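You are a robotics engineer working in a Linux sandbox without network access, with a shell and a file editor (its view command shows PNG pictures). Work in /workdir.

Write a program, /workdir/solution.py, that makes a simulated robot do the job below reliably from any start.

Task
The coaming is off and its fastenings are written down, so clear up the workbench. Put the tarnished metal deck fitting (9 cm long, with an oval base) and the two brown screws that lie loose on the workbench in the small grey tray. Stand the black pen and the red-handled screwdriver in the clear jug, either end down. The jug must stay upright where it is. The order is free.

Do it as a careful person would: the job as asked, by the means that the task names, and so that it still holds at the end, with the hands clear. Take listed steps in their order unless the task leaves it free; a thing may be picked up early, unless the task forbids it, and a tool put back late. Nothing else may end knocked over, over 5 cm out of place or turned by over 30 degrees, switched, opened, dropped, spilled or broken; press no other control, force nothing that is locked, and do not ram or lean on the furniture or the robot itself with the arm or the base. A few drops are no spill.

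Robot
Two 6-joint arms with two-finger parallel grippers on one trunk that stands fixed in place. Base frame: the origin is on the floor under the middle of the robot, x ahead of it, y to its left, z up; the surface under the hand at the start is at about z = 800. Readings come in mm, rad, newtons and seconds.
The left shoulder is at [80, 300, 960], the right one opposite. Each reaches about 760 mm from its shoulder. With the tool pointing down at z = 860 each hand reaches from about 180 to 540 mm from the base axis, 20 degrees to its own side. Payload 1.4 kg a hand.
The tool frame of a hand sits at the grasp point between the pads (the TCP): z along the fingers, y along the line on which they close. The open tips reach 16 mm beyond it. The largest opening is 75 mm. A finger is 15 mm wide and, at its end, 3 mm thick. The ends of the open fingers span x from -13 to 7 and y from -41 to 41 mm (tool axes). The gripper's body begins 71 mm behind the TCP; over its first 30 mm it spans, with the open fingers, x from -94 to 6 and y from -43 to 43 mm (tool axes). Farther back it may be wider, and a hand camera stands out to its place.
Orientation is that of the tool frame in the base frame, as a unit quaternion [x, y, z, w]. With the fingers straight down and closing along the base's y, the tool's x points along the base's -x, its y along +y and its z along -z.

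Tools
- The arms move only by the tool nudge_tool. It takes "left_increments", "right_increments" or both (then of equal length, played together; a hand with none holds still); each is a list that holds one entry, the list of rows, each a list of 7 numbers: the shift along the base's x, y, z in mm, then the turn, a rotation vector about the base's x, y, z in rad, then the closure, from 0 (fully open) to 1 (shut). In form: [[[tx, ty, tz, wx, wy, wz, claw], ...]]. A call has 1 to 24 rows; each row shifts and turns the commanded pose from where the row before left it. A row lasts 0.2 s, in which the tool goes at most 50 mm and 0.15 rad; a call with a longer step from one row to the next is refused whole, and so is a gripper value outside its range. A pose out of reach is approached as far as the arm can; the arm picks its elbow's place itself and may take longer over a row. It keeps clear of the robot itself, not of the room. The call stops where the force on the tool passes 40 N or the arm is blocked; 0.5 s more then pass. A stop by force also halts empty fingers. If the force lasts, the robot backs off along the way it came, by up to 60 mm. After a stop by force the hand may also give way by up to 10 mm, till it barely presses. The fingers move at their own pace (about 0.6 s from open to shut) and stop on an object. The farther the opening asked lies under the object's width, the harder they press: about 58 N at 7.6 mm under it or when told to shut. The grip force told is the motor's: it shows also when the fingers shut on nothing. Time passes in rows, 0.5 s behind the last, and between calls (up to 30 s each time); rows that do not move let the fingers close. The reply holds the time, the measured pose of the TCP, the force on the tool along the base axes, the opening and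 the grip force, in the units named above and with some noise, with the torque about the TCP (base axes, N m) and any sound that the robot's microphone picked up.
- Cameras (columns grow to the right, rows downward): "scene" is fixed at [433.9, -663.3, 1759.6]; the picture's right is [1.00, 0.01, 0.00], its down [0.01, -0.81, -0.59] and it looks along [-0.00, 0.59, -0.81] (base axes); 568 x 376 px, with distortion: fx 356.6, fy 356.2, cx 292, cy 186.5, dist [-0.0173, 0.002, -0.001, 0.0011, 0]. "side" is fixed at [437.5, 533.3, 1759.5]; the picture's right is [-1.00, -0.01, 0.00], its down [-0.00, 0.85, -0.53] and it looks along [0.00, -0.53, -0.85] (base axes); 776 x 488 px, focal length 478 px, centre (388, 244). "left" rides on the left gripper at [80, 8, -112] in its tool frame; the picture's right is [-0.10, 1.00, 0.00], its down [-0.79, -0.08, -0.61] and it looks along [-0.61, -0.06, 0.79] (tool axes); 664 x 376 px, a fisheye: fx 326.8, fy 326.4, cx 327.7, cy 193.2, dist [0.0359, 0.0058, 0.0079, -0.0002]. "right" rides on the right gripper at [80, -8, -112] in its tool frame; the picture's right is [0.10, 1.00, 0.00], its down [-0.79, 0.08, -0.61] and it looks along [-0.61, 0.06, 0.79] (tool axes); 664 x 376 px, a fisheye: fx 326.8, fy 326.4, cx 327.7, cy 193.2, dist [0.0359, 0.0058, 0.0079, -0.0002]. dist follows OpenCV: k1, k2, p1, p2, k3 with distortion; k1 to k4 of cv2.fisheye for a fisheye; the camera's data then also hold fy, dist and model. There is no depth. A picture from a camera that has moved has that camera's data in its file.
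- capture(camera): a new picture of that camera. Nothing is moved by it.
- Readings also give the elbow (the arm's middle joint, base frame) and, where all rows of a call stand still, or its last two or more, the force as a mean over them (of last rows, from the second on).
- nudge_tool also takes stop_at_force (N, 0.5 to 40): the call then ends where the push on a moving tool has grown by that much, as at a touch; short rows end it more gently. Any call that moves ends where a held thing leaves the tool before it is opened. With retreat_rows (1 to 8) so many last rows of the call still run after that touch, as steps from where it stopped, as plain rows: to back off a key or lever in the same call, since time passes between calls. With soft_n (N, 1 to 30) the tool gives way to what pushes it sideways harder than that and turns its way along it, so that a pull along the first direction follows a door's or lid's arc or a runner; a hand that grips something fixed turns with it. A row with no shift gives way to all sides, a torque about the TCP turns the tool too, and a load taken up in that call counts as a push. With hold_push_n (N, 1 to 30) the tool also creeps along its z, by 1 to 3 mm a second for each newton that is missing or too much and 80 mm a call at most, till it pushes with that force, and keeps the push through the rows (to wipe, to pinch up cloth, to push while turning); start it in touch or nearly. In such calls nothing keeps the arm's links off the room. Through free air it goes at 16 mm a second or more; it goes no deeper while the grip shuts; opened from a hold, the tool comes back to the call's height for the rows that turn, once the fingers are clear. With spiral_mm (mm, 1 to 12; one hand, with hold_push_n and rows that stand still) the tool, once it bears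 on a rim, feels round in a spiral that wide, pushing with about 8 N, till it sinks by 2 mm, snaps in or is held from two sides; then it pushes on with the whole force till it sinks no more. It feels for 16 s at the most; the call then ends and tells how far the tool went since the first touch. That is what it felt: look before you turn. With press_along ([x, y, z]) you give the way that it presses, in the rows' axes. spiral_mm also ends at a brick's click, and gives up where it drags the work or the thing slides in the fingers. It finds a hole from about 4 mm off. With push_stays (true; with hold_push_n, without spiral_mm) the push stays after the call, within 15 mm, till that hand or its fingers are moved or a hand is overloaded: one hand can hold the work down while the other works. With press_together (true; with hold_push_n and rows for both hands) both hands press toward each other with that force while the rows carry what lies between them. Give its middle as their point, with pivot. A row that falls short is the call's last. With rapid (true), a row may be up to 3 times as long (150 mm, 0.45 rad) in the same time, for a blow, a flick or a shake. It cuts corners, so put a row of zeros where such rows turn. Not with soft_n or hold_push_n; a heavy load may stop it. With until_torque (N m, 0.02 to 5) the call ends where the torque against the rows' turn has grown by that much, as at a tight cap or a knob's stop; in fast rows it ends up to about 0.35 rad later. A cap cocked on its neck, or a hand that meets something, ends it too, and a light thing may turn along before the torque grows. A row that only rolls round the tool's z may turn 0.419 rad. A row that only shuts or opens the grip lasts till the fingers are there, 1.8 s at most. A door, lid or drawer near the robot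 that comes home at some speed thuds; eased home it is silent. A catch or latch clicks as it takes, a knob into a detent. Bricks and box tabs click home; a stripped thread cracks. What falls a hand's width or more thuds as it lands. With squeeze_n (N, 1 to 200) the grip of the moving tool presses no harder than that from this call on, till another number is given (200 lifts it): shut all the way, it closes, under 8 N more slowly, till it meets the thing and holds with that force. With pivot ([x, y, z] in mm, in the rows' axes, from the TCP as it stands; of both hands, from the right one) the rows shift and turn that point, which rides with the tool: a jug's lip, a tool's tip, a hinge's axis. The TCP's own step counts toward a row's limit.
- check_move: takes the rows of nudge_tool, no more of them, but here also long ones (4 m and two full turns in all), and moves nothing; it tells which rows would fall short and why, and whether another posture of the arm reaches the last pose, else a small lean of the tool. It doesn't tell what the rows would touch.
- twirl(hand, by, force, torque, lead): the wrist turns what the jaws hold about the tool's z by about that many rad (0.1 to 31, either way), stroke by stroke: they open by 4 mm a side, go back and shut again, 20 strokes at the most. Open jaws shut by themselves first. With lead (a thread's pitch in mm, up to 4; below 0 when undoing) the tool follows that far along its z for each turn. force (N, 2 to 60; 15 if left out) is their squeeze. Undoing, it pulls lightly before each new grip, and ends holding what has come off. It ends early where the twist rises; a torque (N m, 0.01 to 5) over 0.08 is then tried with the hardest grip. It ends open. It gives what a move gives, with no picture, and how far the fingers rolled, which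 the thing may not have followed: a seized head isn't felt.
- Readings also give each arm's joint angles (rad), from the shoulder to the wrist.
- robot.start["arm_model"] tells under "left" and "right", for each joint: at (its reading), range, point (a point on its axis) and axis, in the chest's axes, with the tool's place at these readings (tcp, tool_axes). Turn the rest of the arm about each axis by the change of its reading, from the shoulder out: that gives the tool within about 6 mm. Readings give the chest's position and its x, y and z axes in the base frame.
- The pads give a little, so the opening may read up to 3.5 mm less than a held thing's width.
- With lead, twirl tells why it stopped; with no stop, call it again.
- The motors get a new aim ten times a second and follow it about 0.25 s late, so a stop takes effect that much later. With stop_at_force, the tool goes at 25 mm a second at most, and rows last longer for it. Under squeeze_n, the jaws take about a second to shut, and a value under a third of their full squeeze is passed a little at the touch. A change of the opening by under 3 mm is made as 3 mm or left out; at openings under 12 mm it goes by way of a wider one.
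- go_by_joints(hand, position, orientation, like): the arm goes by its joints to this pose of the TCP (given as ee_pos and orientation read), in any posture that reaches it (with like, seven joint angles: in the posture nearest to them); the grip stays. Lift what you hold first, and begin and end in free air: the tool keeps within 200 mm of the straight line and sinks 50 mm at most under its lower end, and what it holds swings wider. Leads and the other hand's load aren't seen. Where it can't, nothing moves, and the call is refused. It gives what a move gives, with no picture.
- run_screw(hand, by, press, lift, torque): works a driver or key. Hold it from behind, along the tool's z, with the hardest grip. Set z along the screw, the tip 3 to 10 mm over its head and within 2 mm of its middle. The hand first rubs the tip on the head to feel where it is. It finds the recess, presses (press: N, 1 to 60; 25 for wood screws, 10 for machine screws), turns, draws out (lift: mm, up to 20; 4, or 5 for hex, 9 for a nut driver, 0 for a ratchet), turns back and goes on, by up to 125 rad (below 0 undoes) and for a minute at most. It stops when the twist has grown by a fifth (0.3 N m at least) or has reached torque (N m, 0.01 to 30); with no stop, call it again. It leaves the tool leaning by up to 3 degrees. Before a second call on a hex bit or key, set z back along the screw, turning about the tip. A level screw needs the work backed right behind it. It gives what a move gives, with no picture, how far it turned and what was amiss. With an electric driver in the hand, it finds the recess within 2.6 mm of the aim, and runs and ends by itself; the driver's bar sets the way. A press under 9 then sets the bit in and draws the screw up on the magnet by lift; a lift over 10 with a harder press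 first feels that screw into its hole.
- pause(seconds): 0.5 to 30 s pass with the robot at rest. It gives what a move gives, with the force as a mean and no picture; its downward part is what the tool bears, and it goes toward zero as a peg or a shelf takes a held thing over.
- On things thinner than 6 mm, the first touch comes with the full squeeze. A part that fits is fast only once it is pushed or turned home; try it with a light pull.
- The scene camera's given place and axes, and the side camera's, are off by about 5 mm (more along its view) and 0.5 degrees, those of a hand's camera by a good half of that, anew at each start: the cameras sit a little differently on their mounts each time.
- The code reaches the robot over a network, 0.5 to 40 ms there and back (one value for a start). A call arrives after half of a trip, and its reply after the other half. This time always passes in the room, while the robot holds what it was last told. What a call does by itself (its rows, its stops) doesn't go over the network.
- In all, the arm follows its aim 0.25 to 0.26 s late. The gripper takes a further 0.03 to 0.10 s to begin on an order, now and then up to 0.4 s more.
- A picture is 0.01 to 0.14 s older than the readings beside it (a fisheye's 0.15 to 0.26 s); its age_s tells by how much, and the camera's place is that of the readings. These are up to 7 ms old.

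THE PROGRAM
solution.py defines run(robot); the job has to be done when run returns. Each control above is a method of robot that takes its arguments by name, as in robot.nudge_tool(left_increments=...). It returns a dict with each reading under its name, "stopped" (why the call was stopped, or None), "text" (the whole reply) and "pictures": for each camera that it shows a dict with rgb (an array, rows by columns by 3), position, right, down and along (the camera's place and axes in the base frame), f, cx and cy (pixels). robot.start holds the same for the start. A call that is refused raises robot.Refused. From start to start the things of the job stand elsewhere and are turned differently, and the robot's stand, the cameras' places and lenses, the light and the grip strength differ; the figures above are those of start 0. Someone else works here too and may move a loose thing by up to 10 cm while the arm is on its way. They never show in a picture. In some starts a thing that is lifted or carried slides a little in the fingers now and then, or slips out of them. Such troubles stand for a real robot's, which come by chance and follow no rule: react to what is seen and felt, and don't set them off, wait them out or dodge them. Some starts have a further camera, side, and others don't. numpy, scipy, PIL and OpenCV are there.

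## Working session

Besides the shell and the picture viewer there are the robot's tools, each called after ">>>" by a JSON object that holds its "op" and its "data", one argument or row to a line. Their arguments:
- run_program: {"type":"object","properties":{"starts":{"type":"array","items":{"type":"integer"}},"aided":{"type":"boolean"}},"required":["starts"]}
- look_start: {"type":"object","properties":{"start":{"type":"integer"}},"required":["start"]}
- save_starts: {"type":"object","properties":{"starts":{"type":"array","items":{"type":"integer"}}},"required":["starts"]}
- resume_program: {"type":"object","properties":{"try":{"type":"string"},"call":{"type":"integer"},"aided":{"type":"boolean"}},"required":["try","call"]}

Start 0 reads:
time_s: 0.0
left_ee_pos: [397.6, 302.3, 885.1]
left_orientation: [0.001, 1.0, 0.003, 0.002]
left_ft_force: [0.0, 0.1, 0.1]
left_wrist_torque: [-0.02, 0.01, -0.02]
left_gripper_width: 74.9
left_grip_force: 0.1
left_joint angles: [-0.003, 0.466, 0.0, 1.628, 1.044, 1.576, -0.003]
left_elbow: [198.9, 299.9, 1196.0]
right_ee_pos: [353.5, -505.5, 886.1]
right_orientation: [0.001, 1.0, -0.004, 0.004]
right_ft_force: [-0.1, 1.6, 0.5]
right_wrist_torque: [0.0, -0.04, 0.03]
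right_gripper_width: 74.9
right_grip_force: 0.0
right_joint angles: [-0.546, 0.508, 0.0, 1.559, 1.063, 1.573, -0.545]
right_elbow: [187.0, -377.0, 1190.9]
chest position: [0.1, 0.1, 960.0]
chest axes: [[1.0, 0.0, 0.0], [0.0, 1.0, 0.0], [0.0, 0.0, 1.0]]
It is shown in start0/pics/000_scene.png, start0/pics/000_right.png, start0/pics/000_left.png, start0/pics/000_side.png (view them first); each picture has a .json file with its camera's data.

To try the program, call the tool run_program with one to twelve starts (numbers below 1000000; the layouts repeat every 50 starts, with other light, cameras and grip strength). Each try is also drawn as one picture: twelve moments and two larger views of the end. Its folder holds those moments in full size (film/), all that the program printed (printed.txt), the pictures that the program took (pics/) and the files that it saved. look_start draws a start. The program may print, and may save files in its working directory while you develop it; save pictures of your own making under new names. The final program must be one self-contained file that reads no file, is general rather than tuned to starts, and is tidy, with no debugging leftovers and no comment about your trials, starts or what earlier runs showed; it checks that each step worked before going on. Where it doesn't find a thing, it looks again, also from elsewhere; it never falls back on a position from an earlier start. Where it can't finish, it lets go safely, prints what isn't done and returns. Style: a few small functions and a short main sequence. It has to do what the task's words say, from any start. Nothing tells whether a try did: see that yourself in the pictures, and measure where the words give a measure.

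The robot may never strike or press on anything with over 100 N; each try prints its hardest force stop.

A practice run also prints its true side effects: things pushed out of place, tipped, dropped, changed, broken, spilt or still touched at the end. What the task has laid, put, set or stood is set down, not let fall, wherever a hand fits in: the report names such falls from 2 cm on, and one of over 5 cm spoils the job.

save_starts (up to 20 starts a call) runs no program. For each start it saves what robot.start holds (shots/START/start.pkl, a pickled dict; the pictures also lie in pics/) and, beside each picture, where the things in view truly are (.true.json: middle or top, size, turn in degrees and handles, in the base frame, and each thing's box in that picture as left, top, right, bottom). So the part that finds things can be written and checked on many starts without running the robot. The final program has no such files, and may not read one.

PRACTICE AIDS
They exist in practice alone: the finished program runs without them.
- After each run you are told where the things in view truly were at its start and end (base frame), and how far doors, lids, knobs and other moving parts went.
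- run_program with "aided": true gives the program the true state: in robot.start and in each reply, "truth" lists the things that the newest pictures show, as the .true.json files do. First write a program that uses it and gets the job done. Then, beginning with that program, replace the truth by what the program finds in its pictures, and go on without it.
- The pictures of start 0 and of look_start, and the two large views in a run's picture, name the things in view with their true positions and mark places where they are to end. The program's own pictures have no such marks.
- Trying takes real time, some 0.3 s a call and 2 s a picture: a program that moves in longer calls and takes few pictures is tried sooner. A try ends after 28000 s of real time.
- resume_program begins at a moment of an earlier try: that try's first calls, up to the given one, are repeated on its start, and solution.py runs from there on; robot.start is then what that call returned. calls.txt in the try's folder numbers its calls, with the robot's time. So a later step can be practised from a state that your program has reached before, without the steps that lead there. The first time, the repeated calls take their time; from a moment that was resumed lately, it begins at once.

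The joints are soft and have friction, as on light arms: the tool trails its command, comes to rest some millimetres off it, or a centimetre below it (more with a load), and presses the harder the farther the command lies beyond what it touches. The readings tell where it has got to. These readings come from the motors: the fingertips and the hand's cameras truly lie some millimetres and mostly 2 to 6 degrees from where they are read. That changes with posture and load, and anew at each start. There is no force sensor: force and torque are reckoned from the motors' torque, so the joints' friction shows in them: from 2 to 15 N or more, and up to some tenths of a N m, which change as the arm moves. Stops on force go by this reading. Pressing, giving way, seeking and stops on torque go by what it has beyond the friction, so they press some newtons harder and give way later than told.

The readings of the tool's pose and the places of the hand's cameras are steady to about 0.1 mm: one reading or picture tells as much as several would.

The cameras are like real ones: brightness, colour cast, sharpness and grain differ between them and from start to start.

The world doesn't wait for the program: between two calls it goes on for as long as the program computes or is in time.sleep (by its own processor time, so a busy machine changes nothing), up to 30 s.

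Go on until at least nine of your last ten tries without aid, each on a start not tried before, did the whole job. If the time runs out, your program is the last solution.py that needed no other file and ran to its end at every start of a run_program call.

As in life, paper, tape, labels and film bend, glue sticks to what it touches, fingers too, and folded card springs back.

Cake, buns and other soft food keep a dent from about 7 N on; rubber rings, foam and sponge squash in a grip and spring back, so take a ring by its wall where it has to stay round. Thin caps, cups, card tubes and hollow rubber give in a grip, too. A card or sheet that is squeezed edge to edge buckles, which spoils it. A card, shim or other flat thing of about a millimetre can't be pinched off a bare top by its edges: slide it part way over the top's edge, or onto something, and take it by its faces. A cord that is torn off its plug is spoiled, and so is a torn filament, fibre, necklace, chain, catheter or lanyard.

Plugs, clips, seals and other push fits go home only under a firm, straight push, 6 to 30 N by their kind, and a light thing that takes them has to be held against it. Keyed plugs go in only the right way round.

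```bash
cd /workdir; ls -laR . | head -50; for f in start0/pics/*.json; do echo $f; cat $f; echo; done; nproc; free -g; python3 -c "import numpy, scipy, cv2, PIL; print(numpy.__version__, scipy.__version__, cv2.__version__, PIL.__version__)"; pip list 2>/dev/null
```

```text
.:
total 16
drwxr-xr-x  4 agent agent 4096 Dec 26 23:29 .
drwxr-xr-x 22 root  root  4096 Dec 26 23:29 ..
drwxr-xr-x  2 agent agent 4096 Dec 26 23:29 pics
drwxr-xr-x  3 agent agent 4096 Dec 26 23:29 start0

./pics:
total 8
drwxr-xr-x 2 agent agent 4096 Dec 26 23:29 .
drwxr-xr-x 4 agent agent 4096 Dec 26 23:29 ..

./start0:
total 12
drwxr-xr-x 3 agent agent 4096 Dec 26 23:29 .
drwxr-xr-x 4 agent agent 4096 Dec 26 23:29 ..
drwxr-xr-x 2 agent agent 4096 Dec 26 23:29 pics

./start0/pics:
total 1636
drwxr-xr-x 2 agent agent   4096 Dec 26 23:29 .
drwxr-xr-x 3 agent agent   4096 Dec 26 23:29 ..
-rw-r--r-- 1 agent agent    271 Jan  1  1970 000_left.json
-rw-r--r-- 1 agent agent 300656 Jan  1  1970 000_left.png
-rw-r--r-- 1 agent agent    271 Jan  1  1970 000_right.json
-rw-r--r-- 1 agent agent 382945 Jan  1  1970 000_right.png
-rw-r--r-- 1 agent agent    270 Jan  1  1970 000_scene.json
-rw-r--r-- 1 agent agent 300396 Jan  1  1970 000_scene.png
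-rw-r--r-- 1 agent agent    194 Jan  1  1970 000_side.json
-rw-r--r-- 1 agent agent 658569 Jan  1  1970 000_side.png
start0/pics/000_left.json
{"position": [317.4, 309.5, 996.3], "right": [0.1001, 0.9949, 0.006], "down": [0.7844, -0.0826, 0.6148], "along": [0.6121, -0.0568, -0.7887], "f": 326.8, "cx": 327.7, "cy": 193.2, "fy": 326.4, "dist": [0.0359, 0.0058, 0.0079, -0.0002], "model": "fisheye", "age_s": 0.233}
start0/pics/000_right.json
{"position": [272.6, -512.7, 997.2], "right": [-0.0937, 0.9955, -0.0082], "down": [0.782, 0.0787, 0.6182], "along": [0.6161, 0.0515, -0.786], "f": 326.8, "cx": 327.7, "cy": 193.2, "fy": 326.4, "dist": [0.0359, 0.0058, 0.0079, -0.0002], "model": "fisheye", "age_s": 0.185}
start0/pics/000_scene.json
{"position": [433.9, -663.3, 1759.6], "right": [1.0, 0.0064, 0.0], "down": [0.0052, -0.8106, -0.5855], "along": [-0.0037, 0.5855, -0.8107], "f": 356.6, "cx": 292.0, "cy": 186.5, "fy": 356.2, "dist": [-0.0173, 0.002, -0.001, 0.0011, 0], "model": "radial", "age_s": 0.088}
start0/pics/000_side.json
{"position": [437.5, 533.3, 1759.5], "right": [-1.0, -0.0055, 0.0], "down": [-0.0047, 0.8485, -0.5292], "along": [0.0029, -0.5292, -0.8485], "f": 477.5, "cx": 388.0, "cy": 244.0, "age_s": 0.106}
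2
               total        used        free      shared  buff/cache   available
Mem:               3           0           3           0           0           3
Swap:              0           0           0
2.3.5 1.16.1 4.12.0 12.3.0
```

View /workdir/start0/pics/000_scene.png

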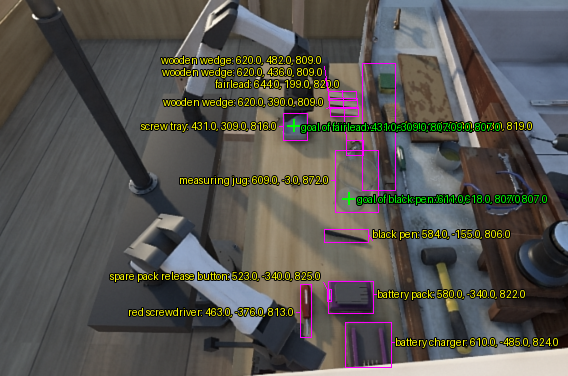

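View /workdir/start0/pics/000_side.png

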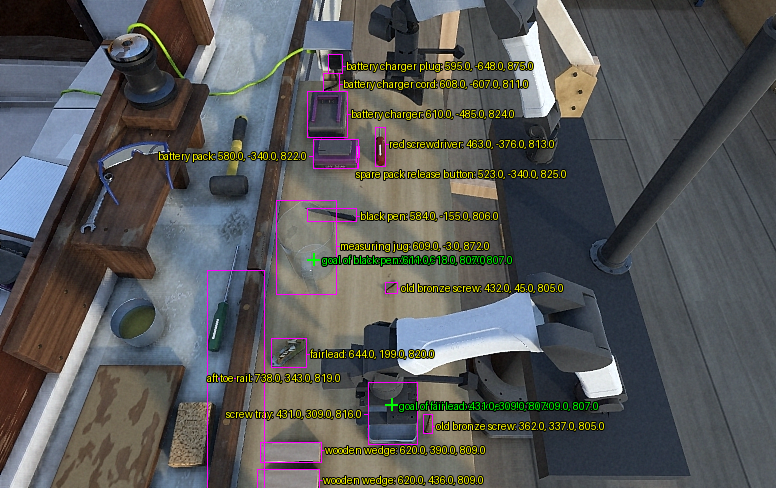

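View /workdir/start0/pics/000_left.png

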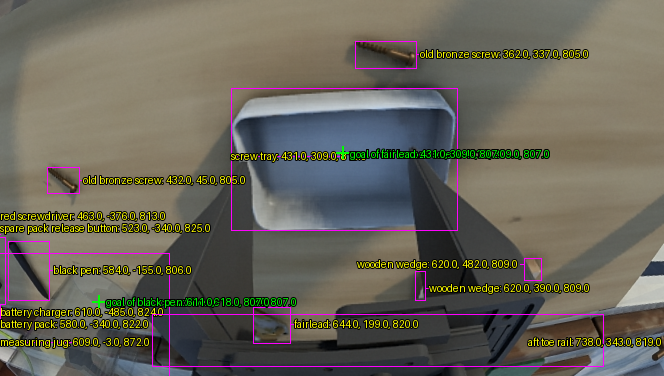

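View /workdir/start0/pics/000_right.png

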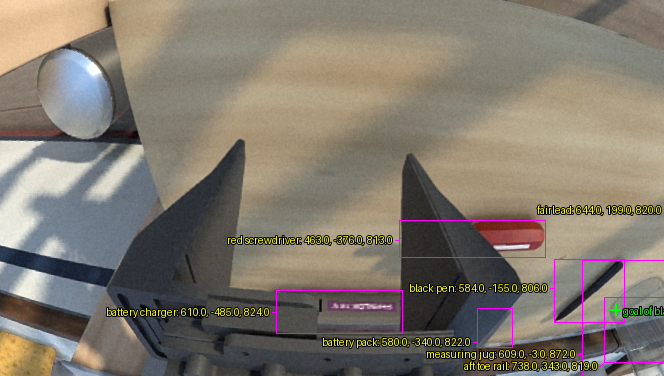

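>>> {"op": "save_starts", "data": {
  "starts": [0,1,2,3,4,5,6,7,8,9,10,11,12,13,14,15,16,17,18,19]
}}

```text
shots/0: start.pkl, pics/000_scene.true.json, pics/000_right.true.json, pics/000_left.true.json, pics/000_side.true.json
shots/1: start.pkl, pics/000_scene.true.json, pics/000_right.true.json, pics/000_left.true.json, pics/000_side.true.json
shots/2: start.pkl, pics/000_scene.true.json, pics/000_right.true.json, pics/000_left.true.json, pics/000_side.true.json
shots/3: start.pkl, pics/000_scene.true.json, pics/000_right.true.json, pics/000_left.true.json, pics/000_side.true.json
shots/4: start.pkl, pics/000_scene.true.json, pics/000_right.true.json, pics/000_left.true.json, pics/000_side.true.json
shots/5: start.pkl, pics/000_scene.true.json, pics/000_right.true.json, pics/000_left.true.json, pics/000_side.true.json
shots/6: start.pkl, pics/000_scene.true.json, pics/000_right.true.json, pics/000_left.true.json, pics/000_side.true.json
shots/7: start.pkl, pics/000_scene.true.json, pics/000_right.true.json, pics/000_left.true.json, pics/000_side.true.json
shots/8: start.pkl, pics/000_scene.true.json, pics/000_right.true.json, pics/000_left.true.json, pics/000_side.true.json
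shots/9: start.pkl, pics/000_scene.true.json, pics/000_right.true.json, pics/000_left.true.json, pics/000_side.true.json
shots/10: start.pkl, pics/000_scene.true.json, pics/000_right.true.json, pics/000_left.true.json, pics/000_side.true.json
shots/11: start.pkl, pics/000_scene.true.json, pics/000_right.true.json, pics/000_left.true.json, pics/000_side.true.json
shots/12: start.pkl, pics/000_scene.true.json, pics/000_right.true.json, pics/000_left.true.json, pics/000_side.true.json
shots/13: start.pkl, pics/000_scene.true.json, pics/000_right.true.json, pics/000_left.true.json, pics/000_side.true.json
shots/14: start.pkl, pics/000_scene.true.json, pics/000_right.true.json, pics/000_left.true.json, pics/000_side.true.json
shots/15: start.pkl, pics/000_scene.true.json, pics/000_right.true.json, pics/000_left.true.json, pics/000_side.true.json
shots/16: start.pkl, pics/000_scene.true.json, pics/000_right.true.json, pics/000_left.true.json, pics/000_side.true.json
shots/17: start.pkl, pics/000_scene.true.json, pics/000_right.true.json, pics/000_left.true.json, pics/000_side.true.json
shots/18: start.pkl, pics/000_scene.true.json, pics/000_right.true.json, pics/000_left.true.json, pics/000_side.true.json
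shots/19: start.pkl, pics/000_scene.true.json, pics/000_right.true.json, pics/000_left.true.json, pics/000_side.true.json
```

```bash
cd /workdir; ls shots/0 shots/0/pics; cat shots/0/pics/000_scene.true.json; echo; cat shots/0/pics/000_left.true.json; echo; python3 -c "
import pickle
d=pickle.load(open('shots/0/start.pkl','rb'))
for k,v in d.items():
    if k=='pictures':
        for c,p in v.items(): print(c,{a:(b if a!='rgb' else (b.shape,b.dtype)) for a,b in p.items()})
    else: print(k,':',v)
"
```

```text
shots/0:
pics
start.pkl

shots/0/pics:
000_left.json
000_left.png
000_left.true.json
000_right.json
000_right.png
000_right.true.json
000_scene.json
000_scene.png
000_scene.true.json
000_side.json
000_side.png
000_side.true.json
{"time_s": 0.0, "things": [{"name": "red screwdriver", "centre": [463.0, -376.0, 813.0], "size": [133.0, 26.0, 26.0], "yaw": -88.0, "tilt": 0, "foot_top_z": [800.0, 826.0], "box": [300, 284, 311, 337]}, {"name": "measuring jug", "centre": [609.0, -3.0, 872.0], "size": [173.0, 120.0, 145.0], "yaw": 96.0, "tilt": 0, "foot_top_z": [800.0, 945.0], "handles": [[601.0, 76.0, 880.0]], "box": [335, 150, 378, 212]}, {"name": "black pen", "centre": [584.0, -155.0, 806.0], "size": [132.0, 14.0, 11.0], "yaw": 165.0, "tilt": 0, "foot_top_z": [800.0, 811.0], "box": [324, 229, 368, 242]}, {"name": "old bronze screw", "centre": [432.0, 45.0, 805.0], "size": [37.0, 10.0, 10.0], "yaw": 44.0, "tilt": 0, "foot_top_z": [799.0, 810.0]}, {"name": "screw tray", "centre": [431.0, 309.0, 816.0], "size": [130.0, 90.0, 32.0], "yaw": 89.0, "tilt": 0, "foot_top_z": [800.0, 832.0], "box": [283, 113, 307, 140]}, {"name": "old bronze screw", "centre": [362.0, 337.0, 805.0], "size": [37.0, 10.0, 10.0], "yaw": 71.0, "tilt": 0, "foot_top_z": [799.0, 810.0]}, {"name": "fairlead",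 "centre": [644.0, 199.0, 820.0], "size": [86.0, 35.0, 47.0], "yaw": -139.0, "tilt": 3, "foot_top_z": [796.0, 845.0], "box": [346, 140, 363, 155]}, {"name": "wooden wedge", "centre": [620.0, 390.0, 809.0], "size": [110.0, 32.0, 18.0], "yaw": -180.0, "tilt": 0, "foot_top_z": [800.0, 818.0], "box": [330, 107, 358, 116]}, {"name": "spare pack release button", "centre": [523.0, -340.0, 825.0], "moves": "slides", "axis": [1.0, 0.0, 0.0], "now": -0.0, "shut_open": [0.0, 4.0], "box": [327, 289, 331, 301]}, {"name": "wooden wedge", "centre": [620.0, 436.0, 809.0], "size": [110.0, 32.0, 18.0], "yaw": -180.0, "tilt": 0, "foot_top_z": [800.0, 818.0], "box": [329, 98, 357, 108]}, {"name": "battery charger", "centre": [610.0, -485.0, 824.0], "size": [150.0, 100.0, 49.0], "yaw": 90.0, "tilt": 0, "foot_top_z": [800.0, 849.0], "box": [345, 322, 391, 367]}, {"name": "battery charger plug", "centre": [595.0, -648.0, 875.0], "size": [36.0, 40.0, 43.0], "yaw": -180.0, "tilt": 90, "foot_top_z": [855.0, 895.0]}, {"name": "wooden wedge", "centre": [620.0, 482.0, 809.0], "size": [110.0, 32.0, 18.0], "yaw": -180.0, "tilt": 0, "foot_top_z": [800.0, 818.0], "box": [328, 91, 356, 100]}, {"name": "battery charger cord", "centre": [608.0, -607.0, 811.0], "corners": [[594.0, -637.0, 819.0], [598.0, -640.0, 832.0], [610.0, -560.0, 812.0], [605.0, -563.0, 809.0]], "top_z": 845.0}, {"name": "battery pack", "centre": [580.0, -340.0, 822.0], "size": [114.0, 76.0, 44.0], "yaw": 180.0, "tilt": 180, "foot_top_z": [800.0, 844.0], "box": [328, 281, 373, 313]}, {"name": "aft toe rail", "centre": [738.0, 343.0, 819.0], "size": [641.0, 32.0, 38.0], "yaw": 90.0, "tilt": 0, "foot_top_z": [800.0, 838.0], "box": [362, 63, 395, 190]}]}
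{"time_s": 0.0, "things": [{"name": "red screwdriver", "centre": [463.0, -376.0, 813.0], "size": [133.0, 26.0, 26.0], "yaw": -88.0, "tilt": 0, "foot_top_z": [800.0, 826.0], "box": [-70, 206, -61, 225]}, {"name": "measuring jug", "centre": [609.0, -3.0, 872.0], "size": [173.0, 120.0, 145.0], "yaw": 96.0, "tilt": 0, "foot_top_z": [800.0, 945.0], "handles": [[601.0, 76.0, 880.0]], "box": [-12, 253, 169, 431]}, {"name": "black pen", "centre": [584.0, -155.0, 806.0], "size": [132.0, 14.0, 11.0], "yaw": 165.0, "tilt": 0, "foot_top_z": [800.0, 811.0], "box": [8, 241, 49, 300]}, {"name": "old bronze screw", "centre": [432.0, 45.0, 805.0], "size": [37.0, 10.0, 10.0], "yaw": 44.0, "tilt": 0, "foot_top_z": [799.0, 810.0], "box": [47, 167, 79, 193]}, {"name": "screw tray", "centre": [431.0, 309.0, 816.0], "size": [130.0, 90.0, 32.0], "yaw": 89.0, "tilt": 0, "foot_top_z": [800.0, 832.0], "box": [231, 88, 457, 230]}, {"name": "old bronze screw", "centre": [362.0, 337.0, 805.0], "size": [37.0, 10.0, 10.0], "yaw": 71.0, "tilt": 0, "foot_top_z": [799.0, 810.0], "box": [355, 41, 416, 68]}, {"name": "fairlead", "centre": [644.0, 199.0, 820.0], "size": [86.0, 35.0, 47.0], "yaw": -139.0, "tilt": 3, "foot_top_z": [796.0, 845.0], "box": [253, 307, 290, 343]}, {"name": "wooden wedge", "centre": [620.0, 390.0, 809.0], "size": [110.0, 32.0, 18.0], "yaw": -180.0, "tilt": 0, "foot_top_z": [800.0, 818.0], "box": [415, 271, 425, 300]}, {"name": "spare pack release button", "centre": [523.0, -340.0, 825.0], "moves": "slides", "axis": [1.0, 0.0, 0.0], "now": -0.0, "shut_open": [0.0, 4.0], "box": [-62, 244, -49, 254]}, {"name": "wooden wedge", "centre": [620.0, 436.0, 809.0], "size": [110.0, 32.0, 18.0], "yaw": -180.0, "tilt": 0, "foot_top_z": [800.0, 818.0]}, {"name": "battery charger", "centre": [610.0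, -485.0, 824.0], "size": [150.0, 100.0, 49.0], "yaw": 90.0, "tilt": 0, "foot_top_z": [800.0, 849.0], "box": [-67, 252, -22, 307]}, {"name": "battery charger plug", "centre": [595.0, -648.0, 875.0], "size": [36.0, 40.0, 43.0], "yaw": -180.0, "tilt": 90, "foot_top_z": [855.0, 895.0]}, {"name": "wooden wedge", "centre": [620.0, 482.0, 809.0], "size": [110.0, 32.0, 18.0], "yaw": -180.0, "tilt": 0, "foot_top_z": [800.0, 818.0], "box": [524, 258, 541, 280]}, {"name": "battery charger cord", "centre": [608.0, -607.0, 811.0], "corners": [[594.0, -637.0, 819.0], [598.0, -640.0, 832.0], [610.0, -560.0, 812.0], [605.0, -563.0, 809.0]], "top_z": 845.0}, {"name": "battery pack", "centre": [580.0, -340.0, 822.0], "size": [114.0, 76.0, 44.0], "yaw": 180.0, "tilt": 180, "foot_top_z": [800.0, 844.0], "box": [-65, 237, 5, 304]}, {"name": "aft toe rail", "centre": [738.0, 343.0, 819.0], "size": [641.0, 32.0, 38.0], "yaw": 90.0, "tilt": 0, "foot_top_z": [800.0, 838.0], "box": [152, 314, 603, 366]}]}
stopped : None
text : time_s: 0.0
left_ee_pos: [397.6, 302.3, 885.1]
left_orientation: [0.001, 1.0, 0.003, 0.002]
left_ft_force: [0.0, 0.1, 0.1]
left_wrist_torque: [-0.02, 0.01, -0.02]
left_gripper_width: 74.9
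left_grip_force: 0.1
left_joint angles: [-0.003, 0.466, 0.0, 1.628, 1.044, 1.576, -0.003]
left_elbow: [198.9, 299.9, 1196.0]
right_ee_pos: [353.5, -505.5, 886.1]
right_orientation: [0.001, 1.0, -0.004, 0.004]
right_ft_force: [-0.1, 1.6, 0.5]
right_wrist_torque: [0.0, -0.04, 0.03]
right_gripper_width: 74.9
right_grip_force: 0.0
right_joint angles: [-0.546, 0.508, 0.0, 1.559, 1.063, 1.573, -0.545]
right_elbow: [187.0, -377.0, 1190.9]
chest position: [0.1, 0.1, 960.0]
chest axes: [[1.0, 0.0, 0.0], [0.0, 1.0, 0.0], [0.0, 0.0, 1.0]]
time_s : 0.0
left_ee_pos : [397.6, 302.3, 885.1]
left_orientation : [0.001, 1.0, 0.003, 0.002]
left_ft_force : [0.0, 0.1, 0.1]
left_wrist_torque : [-0.02, 0.01, -0.02]
left_gripper_width : 74.9
left_grip_force : 0.1
left_joint angles : [-0.003, 0.466, 0.0, 1.628, 1.044, 1.576, -0.003]
left_elbow : [198.9, 299.9, 1196.0]
right_ee_pos : [353.5, -505.5, 886.1]
right_orientation : [0.001, 1.0, -0.004, 0.004]
right_ft_force : [-0.1, 1.6, 0.5]
right_wrist_torque : [0.0, -0.04, 0.03]
right_gripper_width : 74.9
right_grip_force : 0.0
right_joint angles : [-0.546, 0.508, 0.0, 1.559, 1.063, 1.573, -0.545]
right_elbow : [187.0, -377.0, 1190.9]
chest position : [0.1, 0.1, 960.0]
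chest axes : [[1.0, 0.0, 0.0], [0.0, 1.0, 0.0], [0.0, 0.0, 1.0]]
scene {'position': array([ 433.9, -663.3, 1759.6]), 'right': array([1.    , 0.0064, 0.    ]), 'down': array([ 0.0052, -0.8106, -0.5855]), 'along': array([-0.0037,  0.5855, -0.8107]), 'f': 356.6, 'cx': 292.0, 'cy': 186.5, 'fy': 356.2, 'dist': array([-0.0173,  0.002 , -0.001 ,  0.0011,  0.    ]), 'model': 'radial', 'age_s': 0.088, 'rgb': ((376, 568, 3), dtype('uint8'))}
right {'position': array([ 272.6, -512.7,  997.2]), 'right': array([-0.0937,  0.9955, -0.0082]), 'down': array([0.782 , 0.0787, 0.6182]), 'along': array([ 0.6161,  0.0515, -0.786 ]), 'f': 326.8, 'cx': 327.7, 'cy': 193.2, 'fy': 326.4, 'dist': array([ 0.0359,  0.0058,  0.0079, -0.0002]), 'model': 'fisheye', 'age_s': 0.185, 'rgb': ((376, 664, 3), dtype('uint8'))}
left {'position': array([317.4, 309.5, 996.3]), 'right': array([0.1001, 0.9949, 0.006 ]), 'down': array([ 0.7844, -0.0826,  0.6148]), 'along': array([ 0.6121, -0.0568, -0.7887]), 'f': 326.8, 'cx': 327.7, 'cy': 193.2, 'fy': 326.4, 'dist': array([ 0.0359,  0.0058,  0.0079, -0.0002]), 'model': 'fisheye', 'age_s': 0.233, 'rgb': ((376, 664, 3), dtype('uint8'))}
side {'position': array([ 437.5,  533.3, 1759.5]), 'right': array([-1.    , -0.0055,  0.    ]), 'down': array([-0.0047,  0.8485, -0.5292]), 'along': array([ 0.0029, -0.5292, -0.8485]), 'f': 477.5, 'cx': 388.0, 'cy': 244.0, 'age_s': 0.106, 'rgb': ((488, 776, 3), dtype('uint8'))}
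arm_model : {'left': {'at': [-0.00297, 0.46583, 0.0, 1.62769, 1.04423, 1.57621, -0.00401], 'range': [[-2.58309, 3.01942], [-1.53589, 2.05949], [0.0, 0.0], [0.03491, 3.05433], [-1.53589, 1.53589], [0.03491, 3.10669], [-2.05949, 2.05949]], 'point': [[60.0, 300.0, -40.9], [80.0, 300.0, 0.0], [80.0, 300.0, 0.0], [198.6, 300.4, 235.9], [440.8, 301.1, 165.6], [480.6, 301.3, 91.7], [441.2, 301.4, 56.3]], 'axis': [[0.0, 0.0, -1.0], [-0.003, 1.0, 0.0], [0.0, 0.0, 0.0], [-0.003, 1.0, 0.0], [-0.003, 1.0, 0.0], [1.0, 0.003, 0.0039], [-0.0039, -0.0053, 1.0]], 'slides': [False, False, False, False, False, False, False], 'tcp': [397.7, 302.1, -74.9], 'tool_axes': [[-1.0, 0.001, -0.0039], [0.001, 1.0, 0.0054], [0.0039, 0.0053, -1.0]]}, 'right': {'at': [-0.54611, 0.50824, 0.0, 1.5591, 1.06308, 1.57307, -0.54384], 'range': [[-2.58309, 3.01942], [-1.53589, 2.05949], [0.0, 0.0], [0.03491, 3.05433], [-1.53589, 1.53589], [0.03491, 3.10669], [-2.05949, 2.05949]], 'point': [[60.0, -300.0, -40.9], [77.1, -310.4, 0.0], [77.1, -310.4, 0.0], [186.9, -377.1, 230.6], [395.4, -503.8, 166.7], [429.9, -524.8, 93.1], [396.4, -504.5, 57.4]], 'axis': [[0.0, 0.0, 1.0], [0.5194, 0.8545, 0.0], [0.0, 0.0, 0.0], [0.5194, 0.8545, 0.0], [0.5194, 0.8545, 0.0], [-0.8545, 0.5193, -0.0112], [0.0084, -0.0077, -0.9999]], 'slides': [False, False, False, False, False, False, False], 'tcp': [353.5, -505.5, -74.0], 'tool_axes': [[-1.0, 0.0022, -0.0084], [0.0023, 1.0, -0.0077], [0.0084, -0.0077, -0.9999]]}}
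```

```bash
cd /workdir; cat > truth.py <<'E'
import json,glob,pickle,sys
def truth(s):
    seen={}
    out=[]
    for f in sorted(glob.glob(f'shots/{s}/pics/*.true.json')):
        for t in json.load(open(f))['things']:
            k=(t['name'],tuple(t.get('centre',[])))
            if k not in seen:
                seen[k]=1; out.append(t)
    return out
if __name__=='__main__':
  for s in map(int,sys.argv[1:]):
    d=pickle.load(open(f'shots/{s}/start.pkl','rb'))
    print('==',s,list(d['pictures']),d['left_ee_pos'],d['right_ee_pos'],d['chest position'], 'scene',d['pictures']['scene']['position'],d['pictures']['scene']['rgb'].shape,d['pictures']['left']['rgb'].shape,d['pictures']['left']['f'])
    for t in sorted(truth(s),key=lambda t:t['name']):
        if any(k in t['name'] for k in ['cord','plug','button']): continue
        print('   ',t['name'],t.get('centre'),t.get('size'),t.get('yaw'),t.get('tilt'),t.get('foot_top_z'),t.get('handles',''))
E
python3 truth.py 1 2 3 4 5 6 7; ls shots/*/pics/*side.png | wc -l
```

```text
== 1 ['scene', 'right', 'left', 'side'] [397.3, 298.5, 885.9] [394.0, -299.8, 885.1] [0.0, -0.0, 960.2] scene [1062.5 -128.2 1513.2] (376, 568, 3) (376, 664, 3) 326.8
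    aft toe rail [638.0, 243.0, 819.0] [641.0, 32.0, 38.0] 90.0 0 [800.0, 838.0] 
    battery charger [510.0, -585.0, 824.0] [150.0, 100.0, 49.0] 90.0 0 [800.0, 849.0] 
    battery pack [480.0, -440.0, 822.0] [114.0, 76.0, 44.0] 180.0 180 [800.0, 844.0] 
    black pen [487.0, -263.0, 806.0] [132.0, 14.0, 11.0] -102.0 0 [800.0, 811.0] 
    fairlead [529.0, -3.0, 820.0] [86.0, 35.0, 47.0] 176.0 3 [796.0, 845.0] 
    forward toe rail [638.0, -402.0, 819.0] [642.0, 32.0, 38.0] 90.0 0 [800.0, 838.0] 
    measuring jug [495.0, -100.0, 872.0] [173.0, 120.0, 145.0] 0.0 0 [800.0, 945.0] [[575.0, -100.0, 880.0]]
    old bronze screw [414.0, 60.0, 805.0] [37.0, 10.0, 10.0] -54.0 0 [799.0, 810.0] 
    old bronze screw [330.0, 92.0, 805.0] [37.0, 10.0, 10.0] -47.0 0 [799.0, 810.0] 
    red screwdriver [337.0, -255.0, 813.0] [133.0, 26.0, 26.0] -131.0 0 [800.0, 826.0] 
    sanding block [705.0, 260.0, 815.0] [110.0, 62.0, 30.0] 92.0 0 [800.0, 830.0] 
    screw tray [517.0, 156.0, 816.0] [130.0, 90.0, 32.0] 180.0 0 [800.0, 832.0] 
    wooden wedge [520.0, 290.0, 809.0] [110.0, 32.0, 18.0] -180.0 0 [800.0, 818.0] 
    wooden wedge [520.0, 336.0, 809.0] [110.0, 32.0, 18.0] -180.0 0 [800.0, 818.0] 
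    wooden wedge [520.0, 382.0, 809.0] [110.0, 32.0, 18.0] -180.0 0 [800.0, 818.0] 
== 2 ['scene', 'right', 'left', 'side'] [397.8, 300.3, 885.3] [397.3, -299.6, 884.5] [-0.1, 0.0, 960.0] scene [1067.2   -5.6 1518.7] (376, 568, 3) (376, 664, 3) 326.8
    aft toe rail [688.0, 243.0, 819.0] [641.0, 32.0, 38.0] 90.0 0 [800.0, 838.0] 
    battery charger [560.0, -585.0, 824.0] [150.0, 100.0, 49.0] 90.0 0 [800.0, 849.0] 
    battery pack [530.0, -440.0, 822.0] [114.0, 76.0, 44.0] 180.0 180 [800.0, 844.0] 
    black pen [382.0, -294.0, 806.0] [132.0, 14.0, 11.0] -159.0 0 [800.0, 811.0] 
    fairlead [617.0, 30.0, 820.0] [86.0, 35.0, 47.0] 94.0 3 [796.0, 845.0] 
    forward toe rail [688.0, -402.0, 819.0] [642.0, 32.0, 38.0] 90.0 0 [800.0, 838.0] 
    measuring jug [526.0, -149.0, 872.0] [173.0, 120.0, 145.0] 170.0 0 [800.0, 945.0] [[446.0, -135.0, 880.0]]
    old bronze screw [486.0, -55.0, 805.0] [37.0, 10.0, 10.0] 2.0 0 [799.0, 810.0] 
    old bronze screw [383.0, 29.0, 805.0] [37.0, 10.0, 10.0] -97.0 0 [799.0, 810.0] 
    red screwdriver [363.0, -170.0, 813.0] [133.0, 26.0, 26.0] 112.0 0 [800.0, 826.0] 
    sanding block [755.0, 260.0, 815.0] [110.0, 62.0, 30.0] 92.0 0 [800.0, 830.0] 
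    screw tray [363.0, 163.0, 816.0] [130.0, 90.0, 32.0] 53.0 0 [800.0, 832.0] 
    wooden wedge [570.0, 290.0, 809.0] [110.0, 32.0, 18.0] -180.0 0 [800.0, 818.0] 
    wooden wedge [570.0, 336.0, 809.0] [110.0, 32.0, 18.0] -180.0 0 [800.0, 818.0] 
    wooden wedge [570.0, 382.0, 809.0] [110.0, 32.0, 18.0] -180.0 0 [800.0, 818.0] 
== 3 ['scene', 'right', 'left', 'side'] [393.7, 297.6, 889.0] [398.6, -299.7, 885.4] [0.0, -0.1, 960.0] scene [ 245.2 -604.9 1773.8] (376, 568, 3) (376, 664, 3) 326.8
    aft toe rail [738.0, 243.0, 819.0] [641.0, 32.0, 38.0] 90.0 0 [800.0, 838.0] 
    battery charger [610.0, -585.0, 824.0] [150.0, 100.0, 49.0] 90.0 0 [800.0, 849.0] 
    battery pack [580.0, -440.0, 822.0] [114.0, 76.0, 44.0] 180.0 180 [800.0, 844.0] 
    black pen [628.0, -356.0, 806.0] [132.0, 14.0, 11.0] -160.0 0 [800.0, 811.0] 
    fairlead [654.0, 137.0, 820.0] [86.0, 35.0, 47.0] 153.0 3 [796.0, 845.0] 
    forward toe rail [738.0, -402.0, 819.0] [642.0, 32.0, 38.0] 90.0 0 [800.0, 838.0] 
    measuring jug [595.0, -100.0, 872.0] [173.0, 120.0, 145.0] 0.0 0 [800.0, 945.0] [[675.0, -100.0, 880.0]]
    old bronze screw [448.0, -6.0, 805.0] [37.0, 10.0, 10.0] 154.0 0 [799.0, 810.0] 
    old bronze screw [348.0, 226.0, 805.0] [37.0, 10.0, 10.0] 82.0 0 [799.0, 810.0] 
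    red screwdriver [387.0, -297.0, 813.0] [133.0, 26.0, 26.0] 95.0 0 [800.0, 826.0] 
    sanding block [805.0, 260.0, 815.0] [110.0, 62.0, 30.0] 92.0 0 [800.0, 830.0] 
    screw tray [463.0, 240.0, 816.0] [130.0, 90.0, 32.0] 9.0 0 [800.0, 832.0] 
    wooden wedge [620.0, 290.0, 809.0] [110.0, 32.0, 18.0] -180.0 0 [800.0, 818.0] 
    wooden wedge [620.0, 336.0, 809.0] [110.0, 32.0, 18.0] -180.0 0 [800.0, 818.0] 
    wooden wedge [620.0, 382.0, 809.0] [110.0, 32.0, 18.0] -180.0 0 [800.0, 818.0] 
== 4 ['scene', 'right', 'left', 'side'] [397.5, 299.6, 885.0] [398.8, -301.5, 884.4] [-0.1, 0.0, 960.0] scene [1241.2  -35.4 1543.7] (376, 568, 3) (376, 664, 3) 326.8
    aft toe rail [788.0, 293.0, 819.0] [641.0, 32.0, 38.0] 90.0 0 [800.0, 838.0] 
    battery charger [660.0, -535.0, 824.0] [150.0, 100.0, 49.0] 90.0 0 [800.0, 849.0] 
    battery pack [630.0, -390.0, 822.0] [114.0, 76.0, 44.0] 180.0 180 [800.0, 844.0] 
    black pen [704.0, -274.0, 806.0] [132.0, 14.0, 11.0] 54.0 0 [800.0, 811.0] 
    fairlead [704.0, 210.0, 820.0] [86.0, 35.0, 47.0] -131.0 3 [796.0, 845.0] 
    forward toe rail [788.0, -352.0, 819.0] [642.0, 32.0, 38.0] 90.0 0 [800.0, 838.0] 
    measuring jug [645.0, -50.0, 872.0] [173.0, 120.0, 145.0] 0.0 0 [800.0, 945.0] [[725.0, -50.0, 880.0]]
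    old bronze screw [429.0, 89.0, 805.0] [37.0, 10.0, 10.0] -80.0 0 [799.0, 810.0] 
    old bronze screw [434.0, 291.0, 805.0] [37.0, 10.0, 10.0] 173.0 0 [799.0, 810.0] 
    red screwdriver [433.0, -294.0, 813.0] [133.0, 26.0, 26.0] -149.0 0 [800.0, 826.0] 
    screw tray [552.0, 194.0, 816.0] [130.0, 90.0, 32.0] 94.0 0 [800.0, 832.0] 
    wooden wedge [670.0, 340.0, 809.0] [110.0, 32.0, 18.0] -180.0 0 [800.0, 818.0] 
    wooden wedge [670.0, 386.0, 809.0] [110.0, 32.0, 18.0] -180.0 0 [800.0, 818.0] 
    wooden wedge [670.0, 432.0, 809.0] [110.0, 32.0, 18.0] -180.0 0 [800.0, 818.0] 
== 5 ['scene', 'right', 'left', 'side'] [399.2, 300.4, 885.5] [397.5, -303.1, 884.6] [-0.1, 0.0, 960.1] scene [1150.7  276.7 1480.8] (376, 568, 3) (376, 664, 3) 326.8
    aft toe rail [738.0, 343.0, 819.0] [641.0, 32.0, 38.0] 90.0 0 [800.0, 838.0] 
    battery charger [610.0, -485.0, 824.0] [150.0, 100.0, 49.0] 90.0 0 [800.0, 849.0] 
    battery pack [580.0, -340.0, 822.0] [114.0, 76.0, 44.0] 180.0 180 [800.0, 844.0] 
    black pen [645.0, -109.0, 806.0] [132.0, 14.0, 11.0] 153.0 0 [800.0, 811.0] 
    fairlead [663.0, 121.0, 820.0] [86.0, 35.0, 47.0] 37.0 3 [796.0, 845.0] 
    forward toe rail [738.0, -302.0, 819.0] [642.0, 32.0, 38.0] 90.0 0 [800.0, 838.0] 
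    measuring jug [595.0, 0.0, 872.0] [173.0, 120.0, 145.0] 0.0 0 [800.0, 945.0] [[675.0, 0.0, 880.0]]
    old bronze screw [544.0, 146.0, 805.0] [37.0, 10.0, 10.0] -65.0 0 [799.0, 810.0] 
    old bronze screw [405.0, 165.0, 805.0] [37.0, 10.0, 10.0] -126.0 0 [799.0, 810.0] 
    red screwdriver [503.0, -213.0, 813.0] [133.0, 26.0, 26.0] -91.0 0 [800.0, 826.0] 
    screw tray [577.0, 282.0, 816.0] [130.0, 90.0, 32.0] 131.0 0 [800.0, 832.0] 
    wooden wedge [620.0, 390.0, 809.0] [110.0, 32.0, 18.0] -180.0 0 [800.0, 818.0] 
    wooden wedge [620.0, 436.0, 809.0] [110.0, 32.0, 18.0] -180.0 0 [800.0, 818.0] 
    wooden wedge [620.0, 482.0, 809.0] [110.0, 32.0, 18.0] -180.0 0 [800.0, 818.0] 
== 6 ['scene', 'right', 'left', 'side'] [398.4, 301.0, 885.6] [396.8, -297.6, 884.3] [-0.0, -0.1, 959.9] scene [ 828.   415.2 1727.4] (376, 568, 3) (376, 664, 3) 326.8
    aft toe rail [788.0, 293.0, 819.0] [641.0, 32.0, 38.0] 90.0 0 [800.0, 838.0] 
    battery charger [660.0, -535.0, 824.0] [150.0, 100.0, 49.0] 90.0 0 [800.0, 849.0] 
    battery pack [630.0, -390.0, 822.0] [114.0, 76.0, 44.0] 180.0 180 [800.0, 844.0] 
    black pen [487.0, -167.0, 806.0] [132.0, 14.0, 11.0] 108.0 0 [800.0, 811.0] 
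    fairlead [712.0, 164.0, 820.0] [86.0, 35.0, 47.0] 43.0 3 [796.0, 845.0] 
    forward toe rail [788.0, -352.0, 819.0] [642.0, 32.0, 38.0] 90.0 0 [800.0, 838.0] 
    measuring jug [618.0, -182.0, 872.0] [173.0, 120.0, 145.0] 5.0 0 [800.0, 945.0] [[698.0, -175.0, 880.0]]
    old bronze screw [422.0, 140.0, 805.0] [37.0, 10.0, 10.0] -161.0 0 [799.0, 810.0] 
    old bronze screw [445.0, 183.0, 805.0] [37.0, 10.0, 10.0] 64.0 0 [799.0, 810.0] 
    red screwdriver [376.0, -241.0, 813.0] [133.0, 26.0, 26.0] 127.0 0 [800.0, 826.0] 
    screw tray [465.0, 286.0, 816.0] [130.0, 90.0, 32.0] 156.0 0 [800.0, 832.0] 
    wooden wedge [670.0, 340.0, 809.0] [110.0, 32.0, 18.0] -180.0 0 [800.0, 818.0] 
    wooden wedge [670.0, 386.0, 809.0] [110.0, 32.0, 18.0] -180.0 0 [800.0, 818.0] 
    wooden wedge [670.0, 432.0, 809.0] [110.0, 32.0, 18.0] -180.0 0 [800.0, 818.0] 
== 7 ['scene', 'right', 'left', 'side'] [398.8, 299.8, 885.2] [397.0, -301.0, 885.0] [-0.2, -0.1, 959.9] scene [ 878.1   29.3 1766.8] (376, 568, 3) (376, 664, 3) 326.8
    aft toe rail [638.0, 293.0, 819.0] [641.0, 32.0, 38.0] 90.0 0 [800.0, 838.0] 
    battery charger [510.0, -535.0, 824.0] [150.0, 100.0, 49.0] 90.0 0 [800.0, 849.0] 
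    battery pack [480.0, -390.0, 822.0] [114.0, 76.0, 44.0] 180.0 180 [800.0, 844.0] 
    black pen [542.0, -266.0, 806.0] [132.0, 14.0, 11.0] -49.0 0 [800.0, 811.0] 
    fairlead [518.0, 143.0, 820.0] [86.0, 35.0, 47.0] 95.0 3 [796.0, 845.0] 
    forward toe rail [638.0, -352.0, 819.0] [642.0, 32.0, 38.0] 90.0 0 [800.0, 838.0] 
    measuring jug [495.0, -50.0, 872.0] [173.0, 120.0, 145.0] 0.0 0 [800.0, 945.0] [[575.0, -50.0, 880.0]]
    old bronze screw [270.0, 44.0, 805.0] [37.0, 10.0, 10.0] 115.0 0 [799.0, 810.0] 
    old bronze screw [233.0, 159.0, 805.0] [37.0, 10.0, 10.0] 15.0 0 [799.0, 810.0] 
    red screwdriver [418.0, -237.0, 813.0] [133.0, 26.0, 26.0] -71.0 0 [800.0, 826.0] 
    sanding block [705.0, 310.0, 815.0] [110.0, 62.0, 30.0] 92.0 0 [800.0, 830.0] 
    screw tray [394.0, 206.0, 816.0] [130.0, 90.0, 32.0] -109.0 0 [800.0, 832.0] 
    wooden wedge [520.0, 340.0, 809.0] [110.0, 32.0, 18.0] -180.0 0 [800.0, 818.0] 
    wooden wedge [520.0, 386.0, 809.0] [110.0, 32.0, 18.0] -180.0 0 [800.0, 818.0] 
    wooden wedge [520.0, 432.0, 809.0] [110.0, 32.0, 18.0] -180.0 0 [800.0, 818.0] 
20
```

>>> {"op": "save_starts", "data": {
  "starts": [20,21,22,23,24,25,26,27,28,29,30,31,32,33,34,35,36,37,38,39]
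}}

```text
shots/20: start.pkl, pics/000_scene.true.json, pics/000_right.true.json, pics/000_left.true.json, pics/000_side.true.json
shots/21: start.pkl, pics/000_scene.true.json, pics/000_right.true.json, pics/000_left.true.json, pics/000_side.true.json
shots/22: start.pkl, pics/000_scene.true.json, pics/000_right.true.json, pics/000_left.true.json, pics/000_side.true.json
shots/23: start.pkl, pics/000_scene.true.json, pics/000_right.true.json, pics/000_left.true.json, pics/000_side.true.json
shots/24: start.pkl, pics/000_scene.true.json, pics/000_right.true.json, pics/000_left.true.json, pics/000_side.true.json
shots/25: start.pkl, pics/000_scene.true.json, pics/000_right.true.json, pics/000_left.true.json, pics/000_side.true.json
shots/26: start.pkl, pics/000_scene.true.json, pics/000_right.true.json, pics/000_left.true.json, pics/000_side.true.json
shots/27: start.pkl, pics/000_scene.true.json, pics/000_right.true.json, pics/000_left.true.json, pics/000_side.true.json
shots/28: start.pkl, pics/000_scene.true.json, pics/000_right.true.json, pics/000_left.true.json, pics/000_side.true.json
shots/29: start.pkl, pics/000_scene.true.json, pics/000_right.true.json, pics/000_left.true.json, pics/000_side.true.json
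shots/30: start.pkl, pics/000_scene.true.json, pics/000_right.true.json, pics/000_left.true.json, pics/000_side.true.json
shots/31: start.pkl, pics/000_scene.true.json, pics/000_right.true.json, pics/000_left.true.json, pics/000_side.true.json
shots/32: start.pkl, pics/000_scene.true.json, pics/000_right.true.json, pics/000_left.true.json, pics/000_side.true.json
shots/33: start.pkl, pics/000_scene.true.json, pics/000_right.true.json, pics/000_left.true.json, pics/000_side.true.json
shots/34: start.pkl, pics/000_scene.true.json, pics/000_right.true.json, pics/000_left.true.json, pics/000_side.true.json
shots/35: start.pkl, pics/000_scene.true.json, pics/000_right.true.json, pics/000_left.true.json, pics/000_side.true.json
shots/36: start.pkl, pics/000_scene.true.json, pics/000_right.true.json, pics/000_left.true.json, pics/000_side.true.json
shots/37: start.pkl, pics/000_scene.true.json, pics/000_right.true.json, pics/000_left.true.json, pics/000_side.true.json
shots/38: start.pkl, pics/000_scene.true.json, pics/000_right.true.json, pics/000_left.true.json, pics/000_side.true.json
shots/39: start.pkl, pics/000_scene.true.json, pics/000_right.true.json, pics/000_left.true.json, pics/000_side.true.json
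```

```bash
cd /workdir; cat > mont.py <<'E'
import sys,cv2,numpy as np
def mont(files,out,cols=3,w=None,labels=None):
    ims=[cv2.imread(f) if isinstance(f,str) else f for f in files]
    ims=[i for i in ims if i is not None]
    if w: ims=[cv2.resize(i,(w,int(i.shape[0]*w/i.shape[1])),interpolation=cv2.INTER_AREA if w<i.shape[1] else cv2.INTER_CUBIC) for i in ims]
    H=max(i.shape[0] for i in ims);W=max(i.shape[1] for i in ims)
    rows=(len(ims)+cols-1)//cols
    M=np.zeros((rows*H,cols*W,3),np.uint8)
    for k,i in enumerate(ims):
        i=i.copy()
        if labels: cv2.putText(i,str(labels[k]),(4,16),0,0.55,(0,255,255),2)
        M[k//cols*H:k//cols*H+i.shape[0],k%cols*W:k%cols*W+i.shape[1]]=i
    cv2.imwrite(out,M)
E
mkdir -p v; python3 -c "
from mont import *
mont([f'shots/{s}/pics/000_scene.png' for s in range(12)],'v/a.png',3,labels=range(12))
mont([f'shots/{s}/pics/000_side.png' for s in range(6)],'v/b.png',2,labels=range(12))
"
```

```text
(no output)
```

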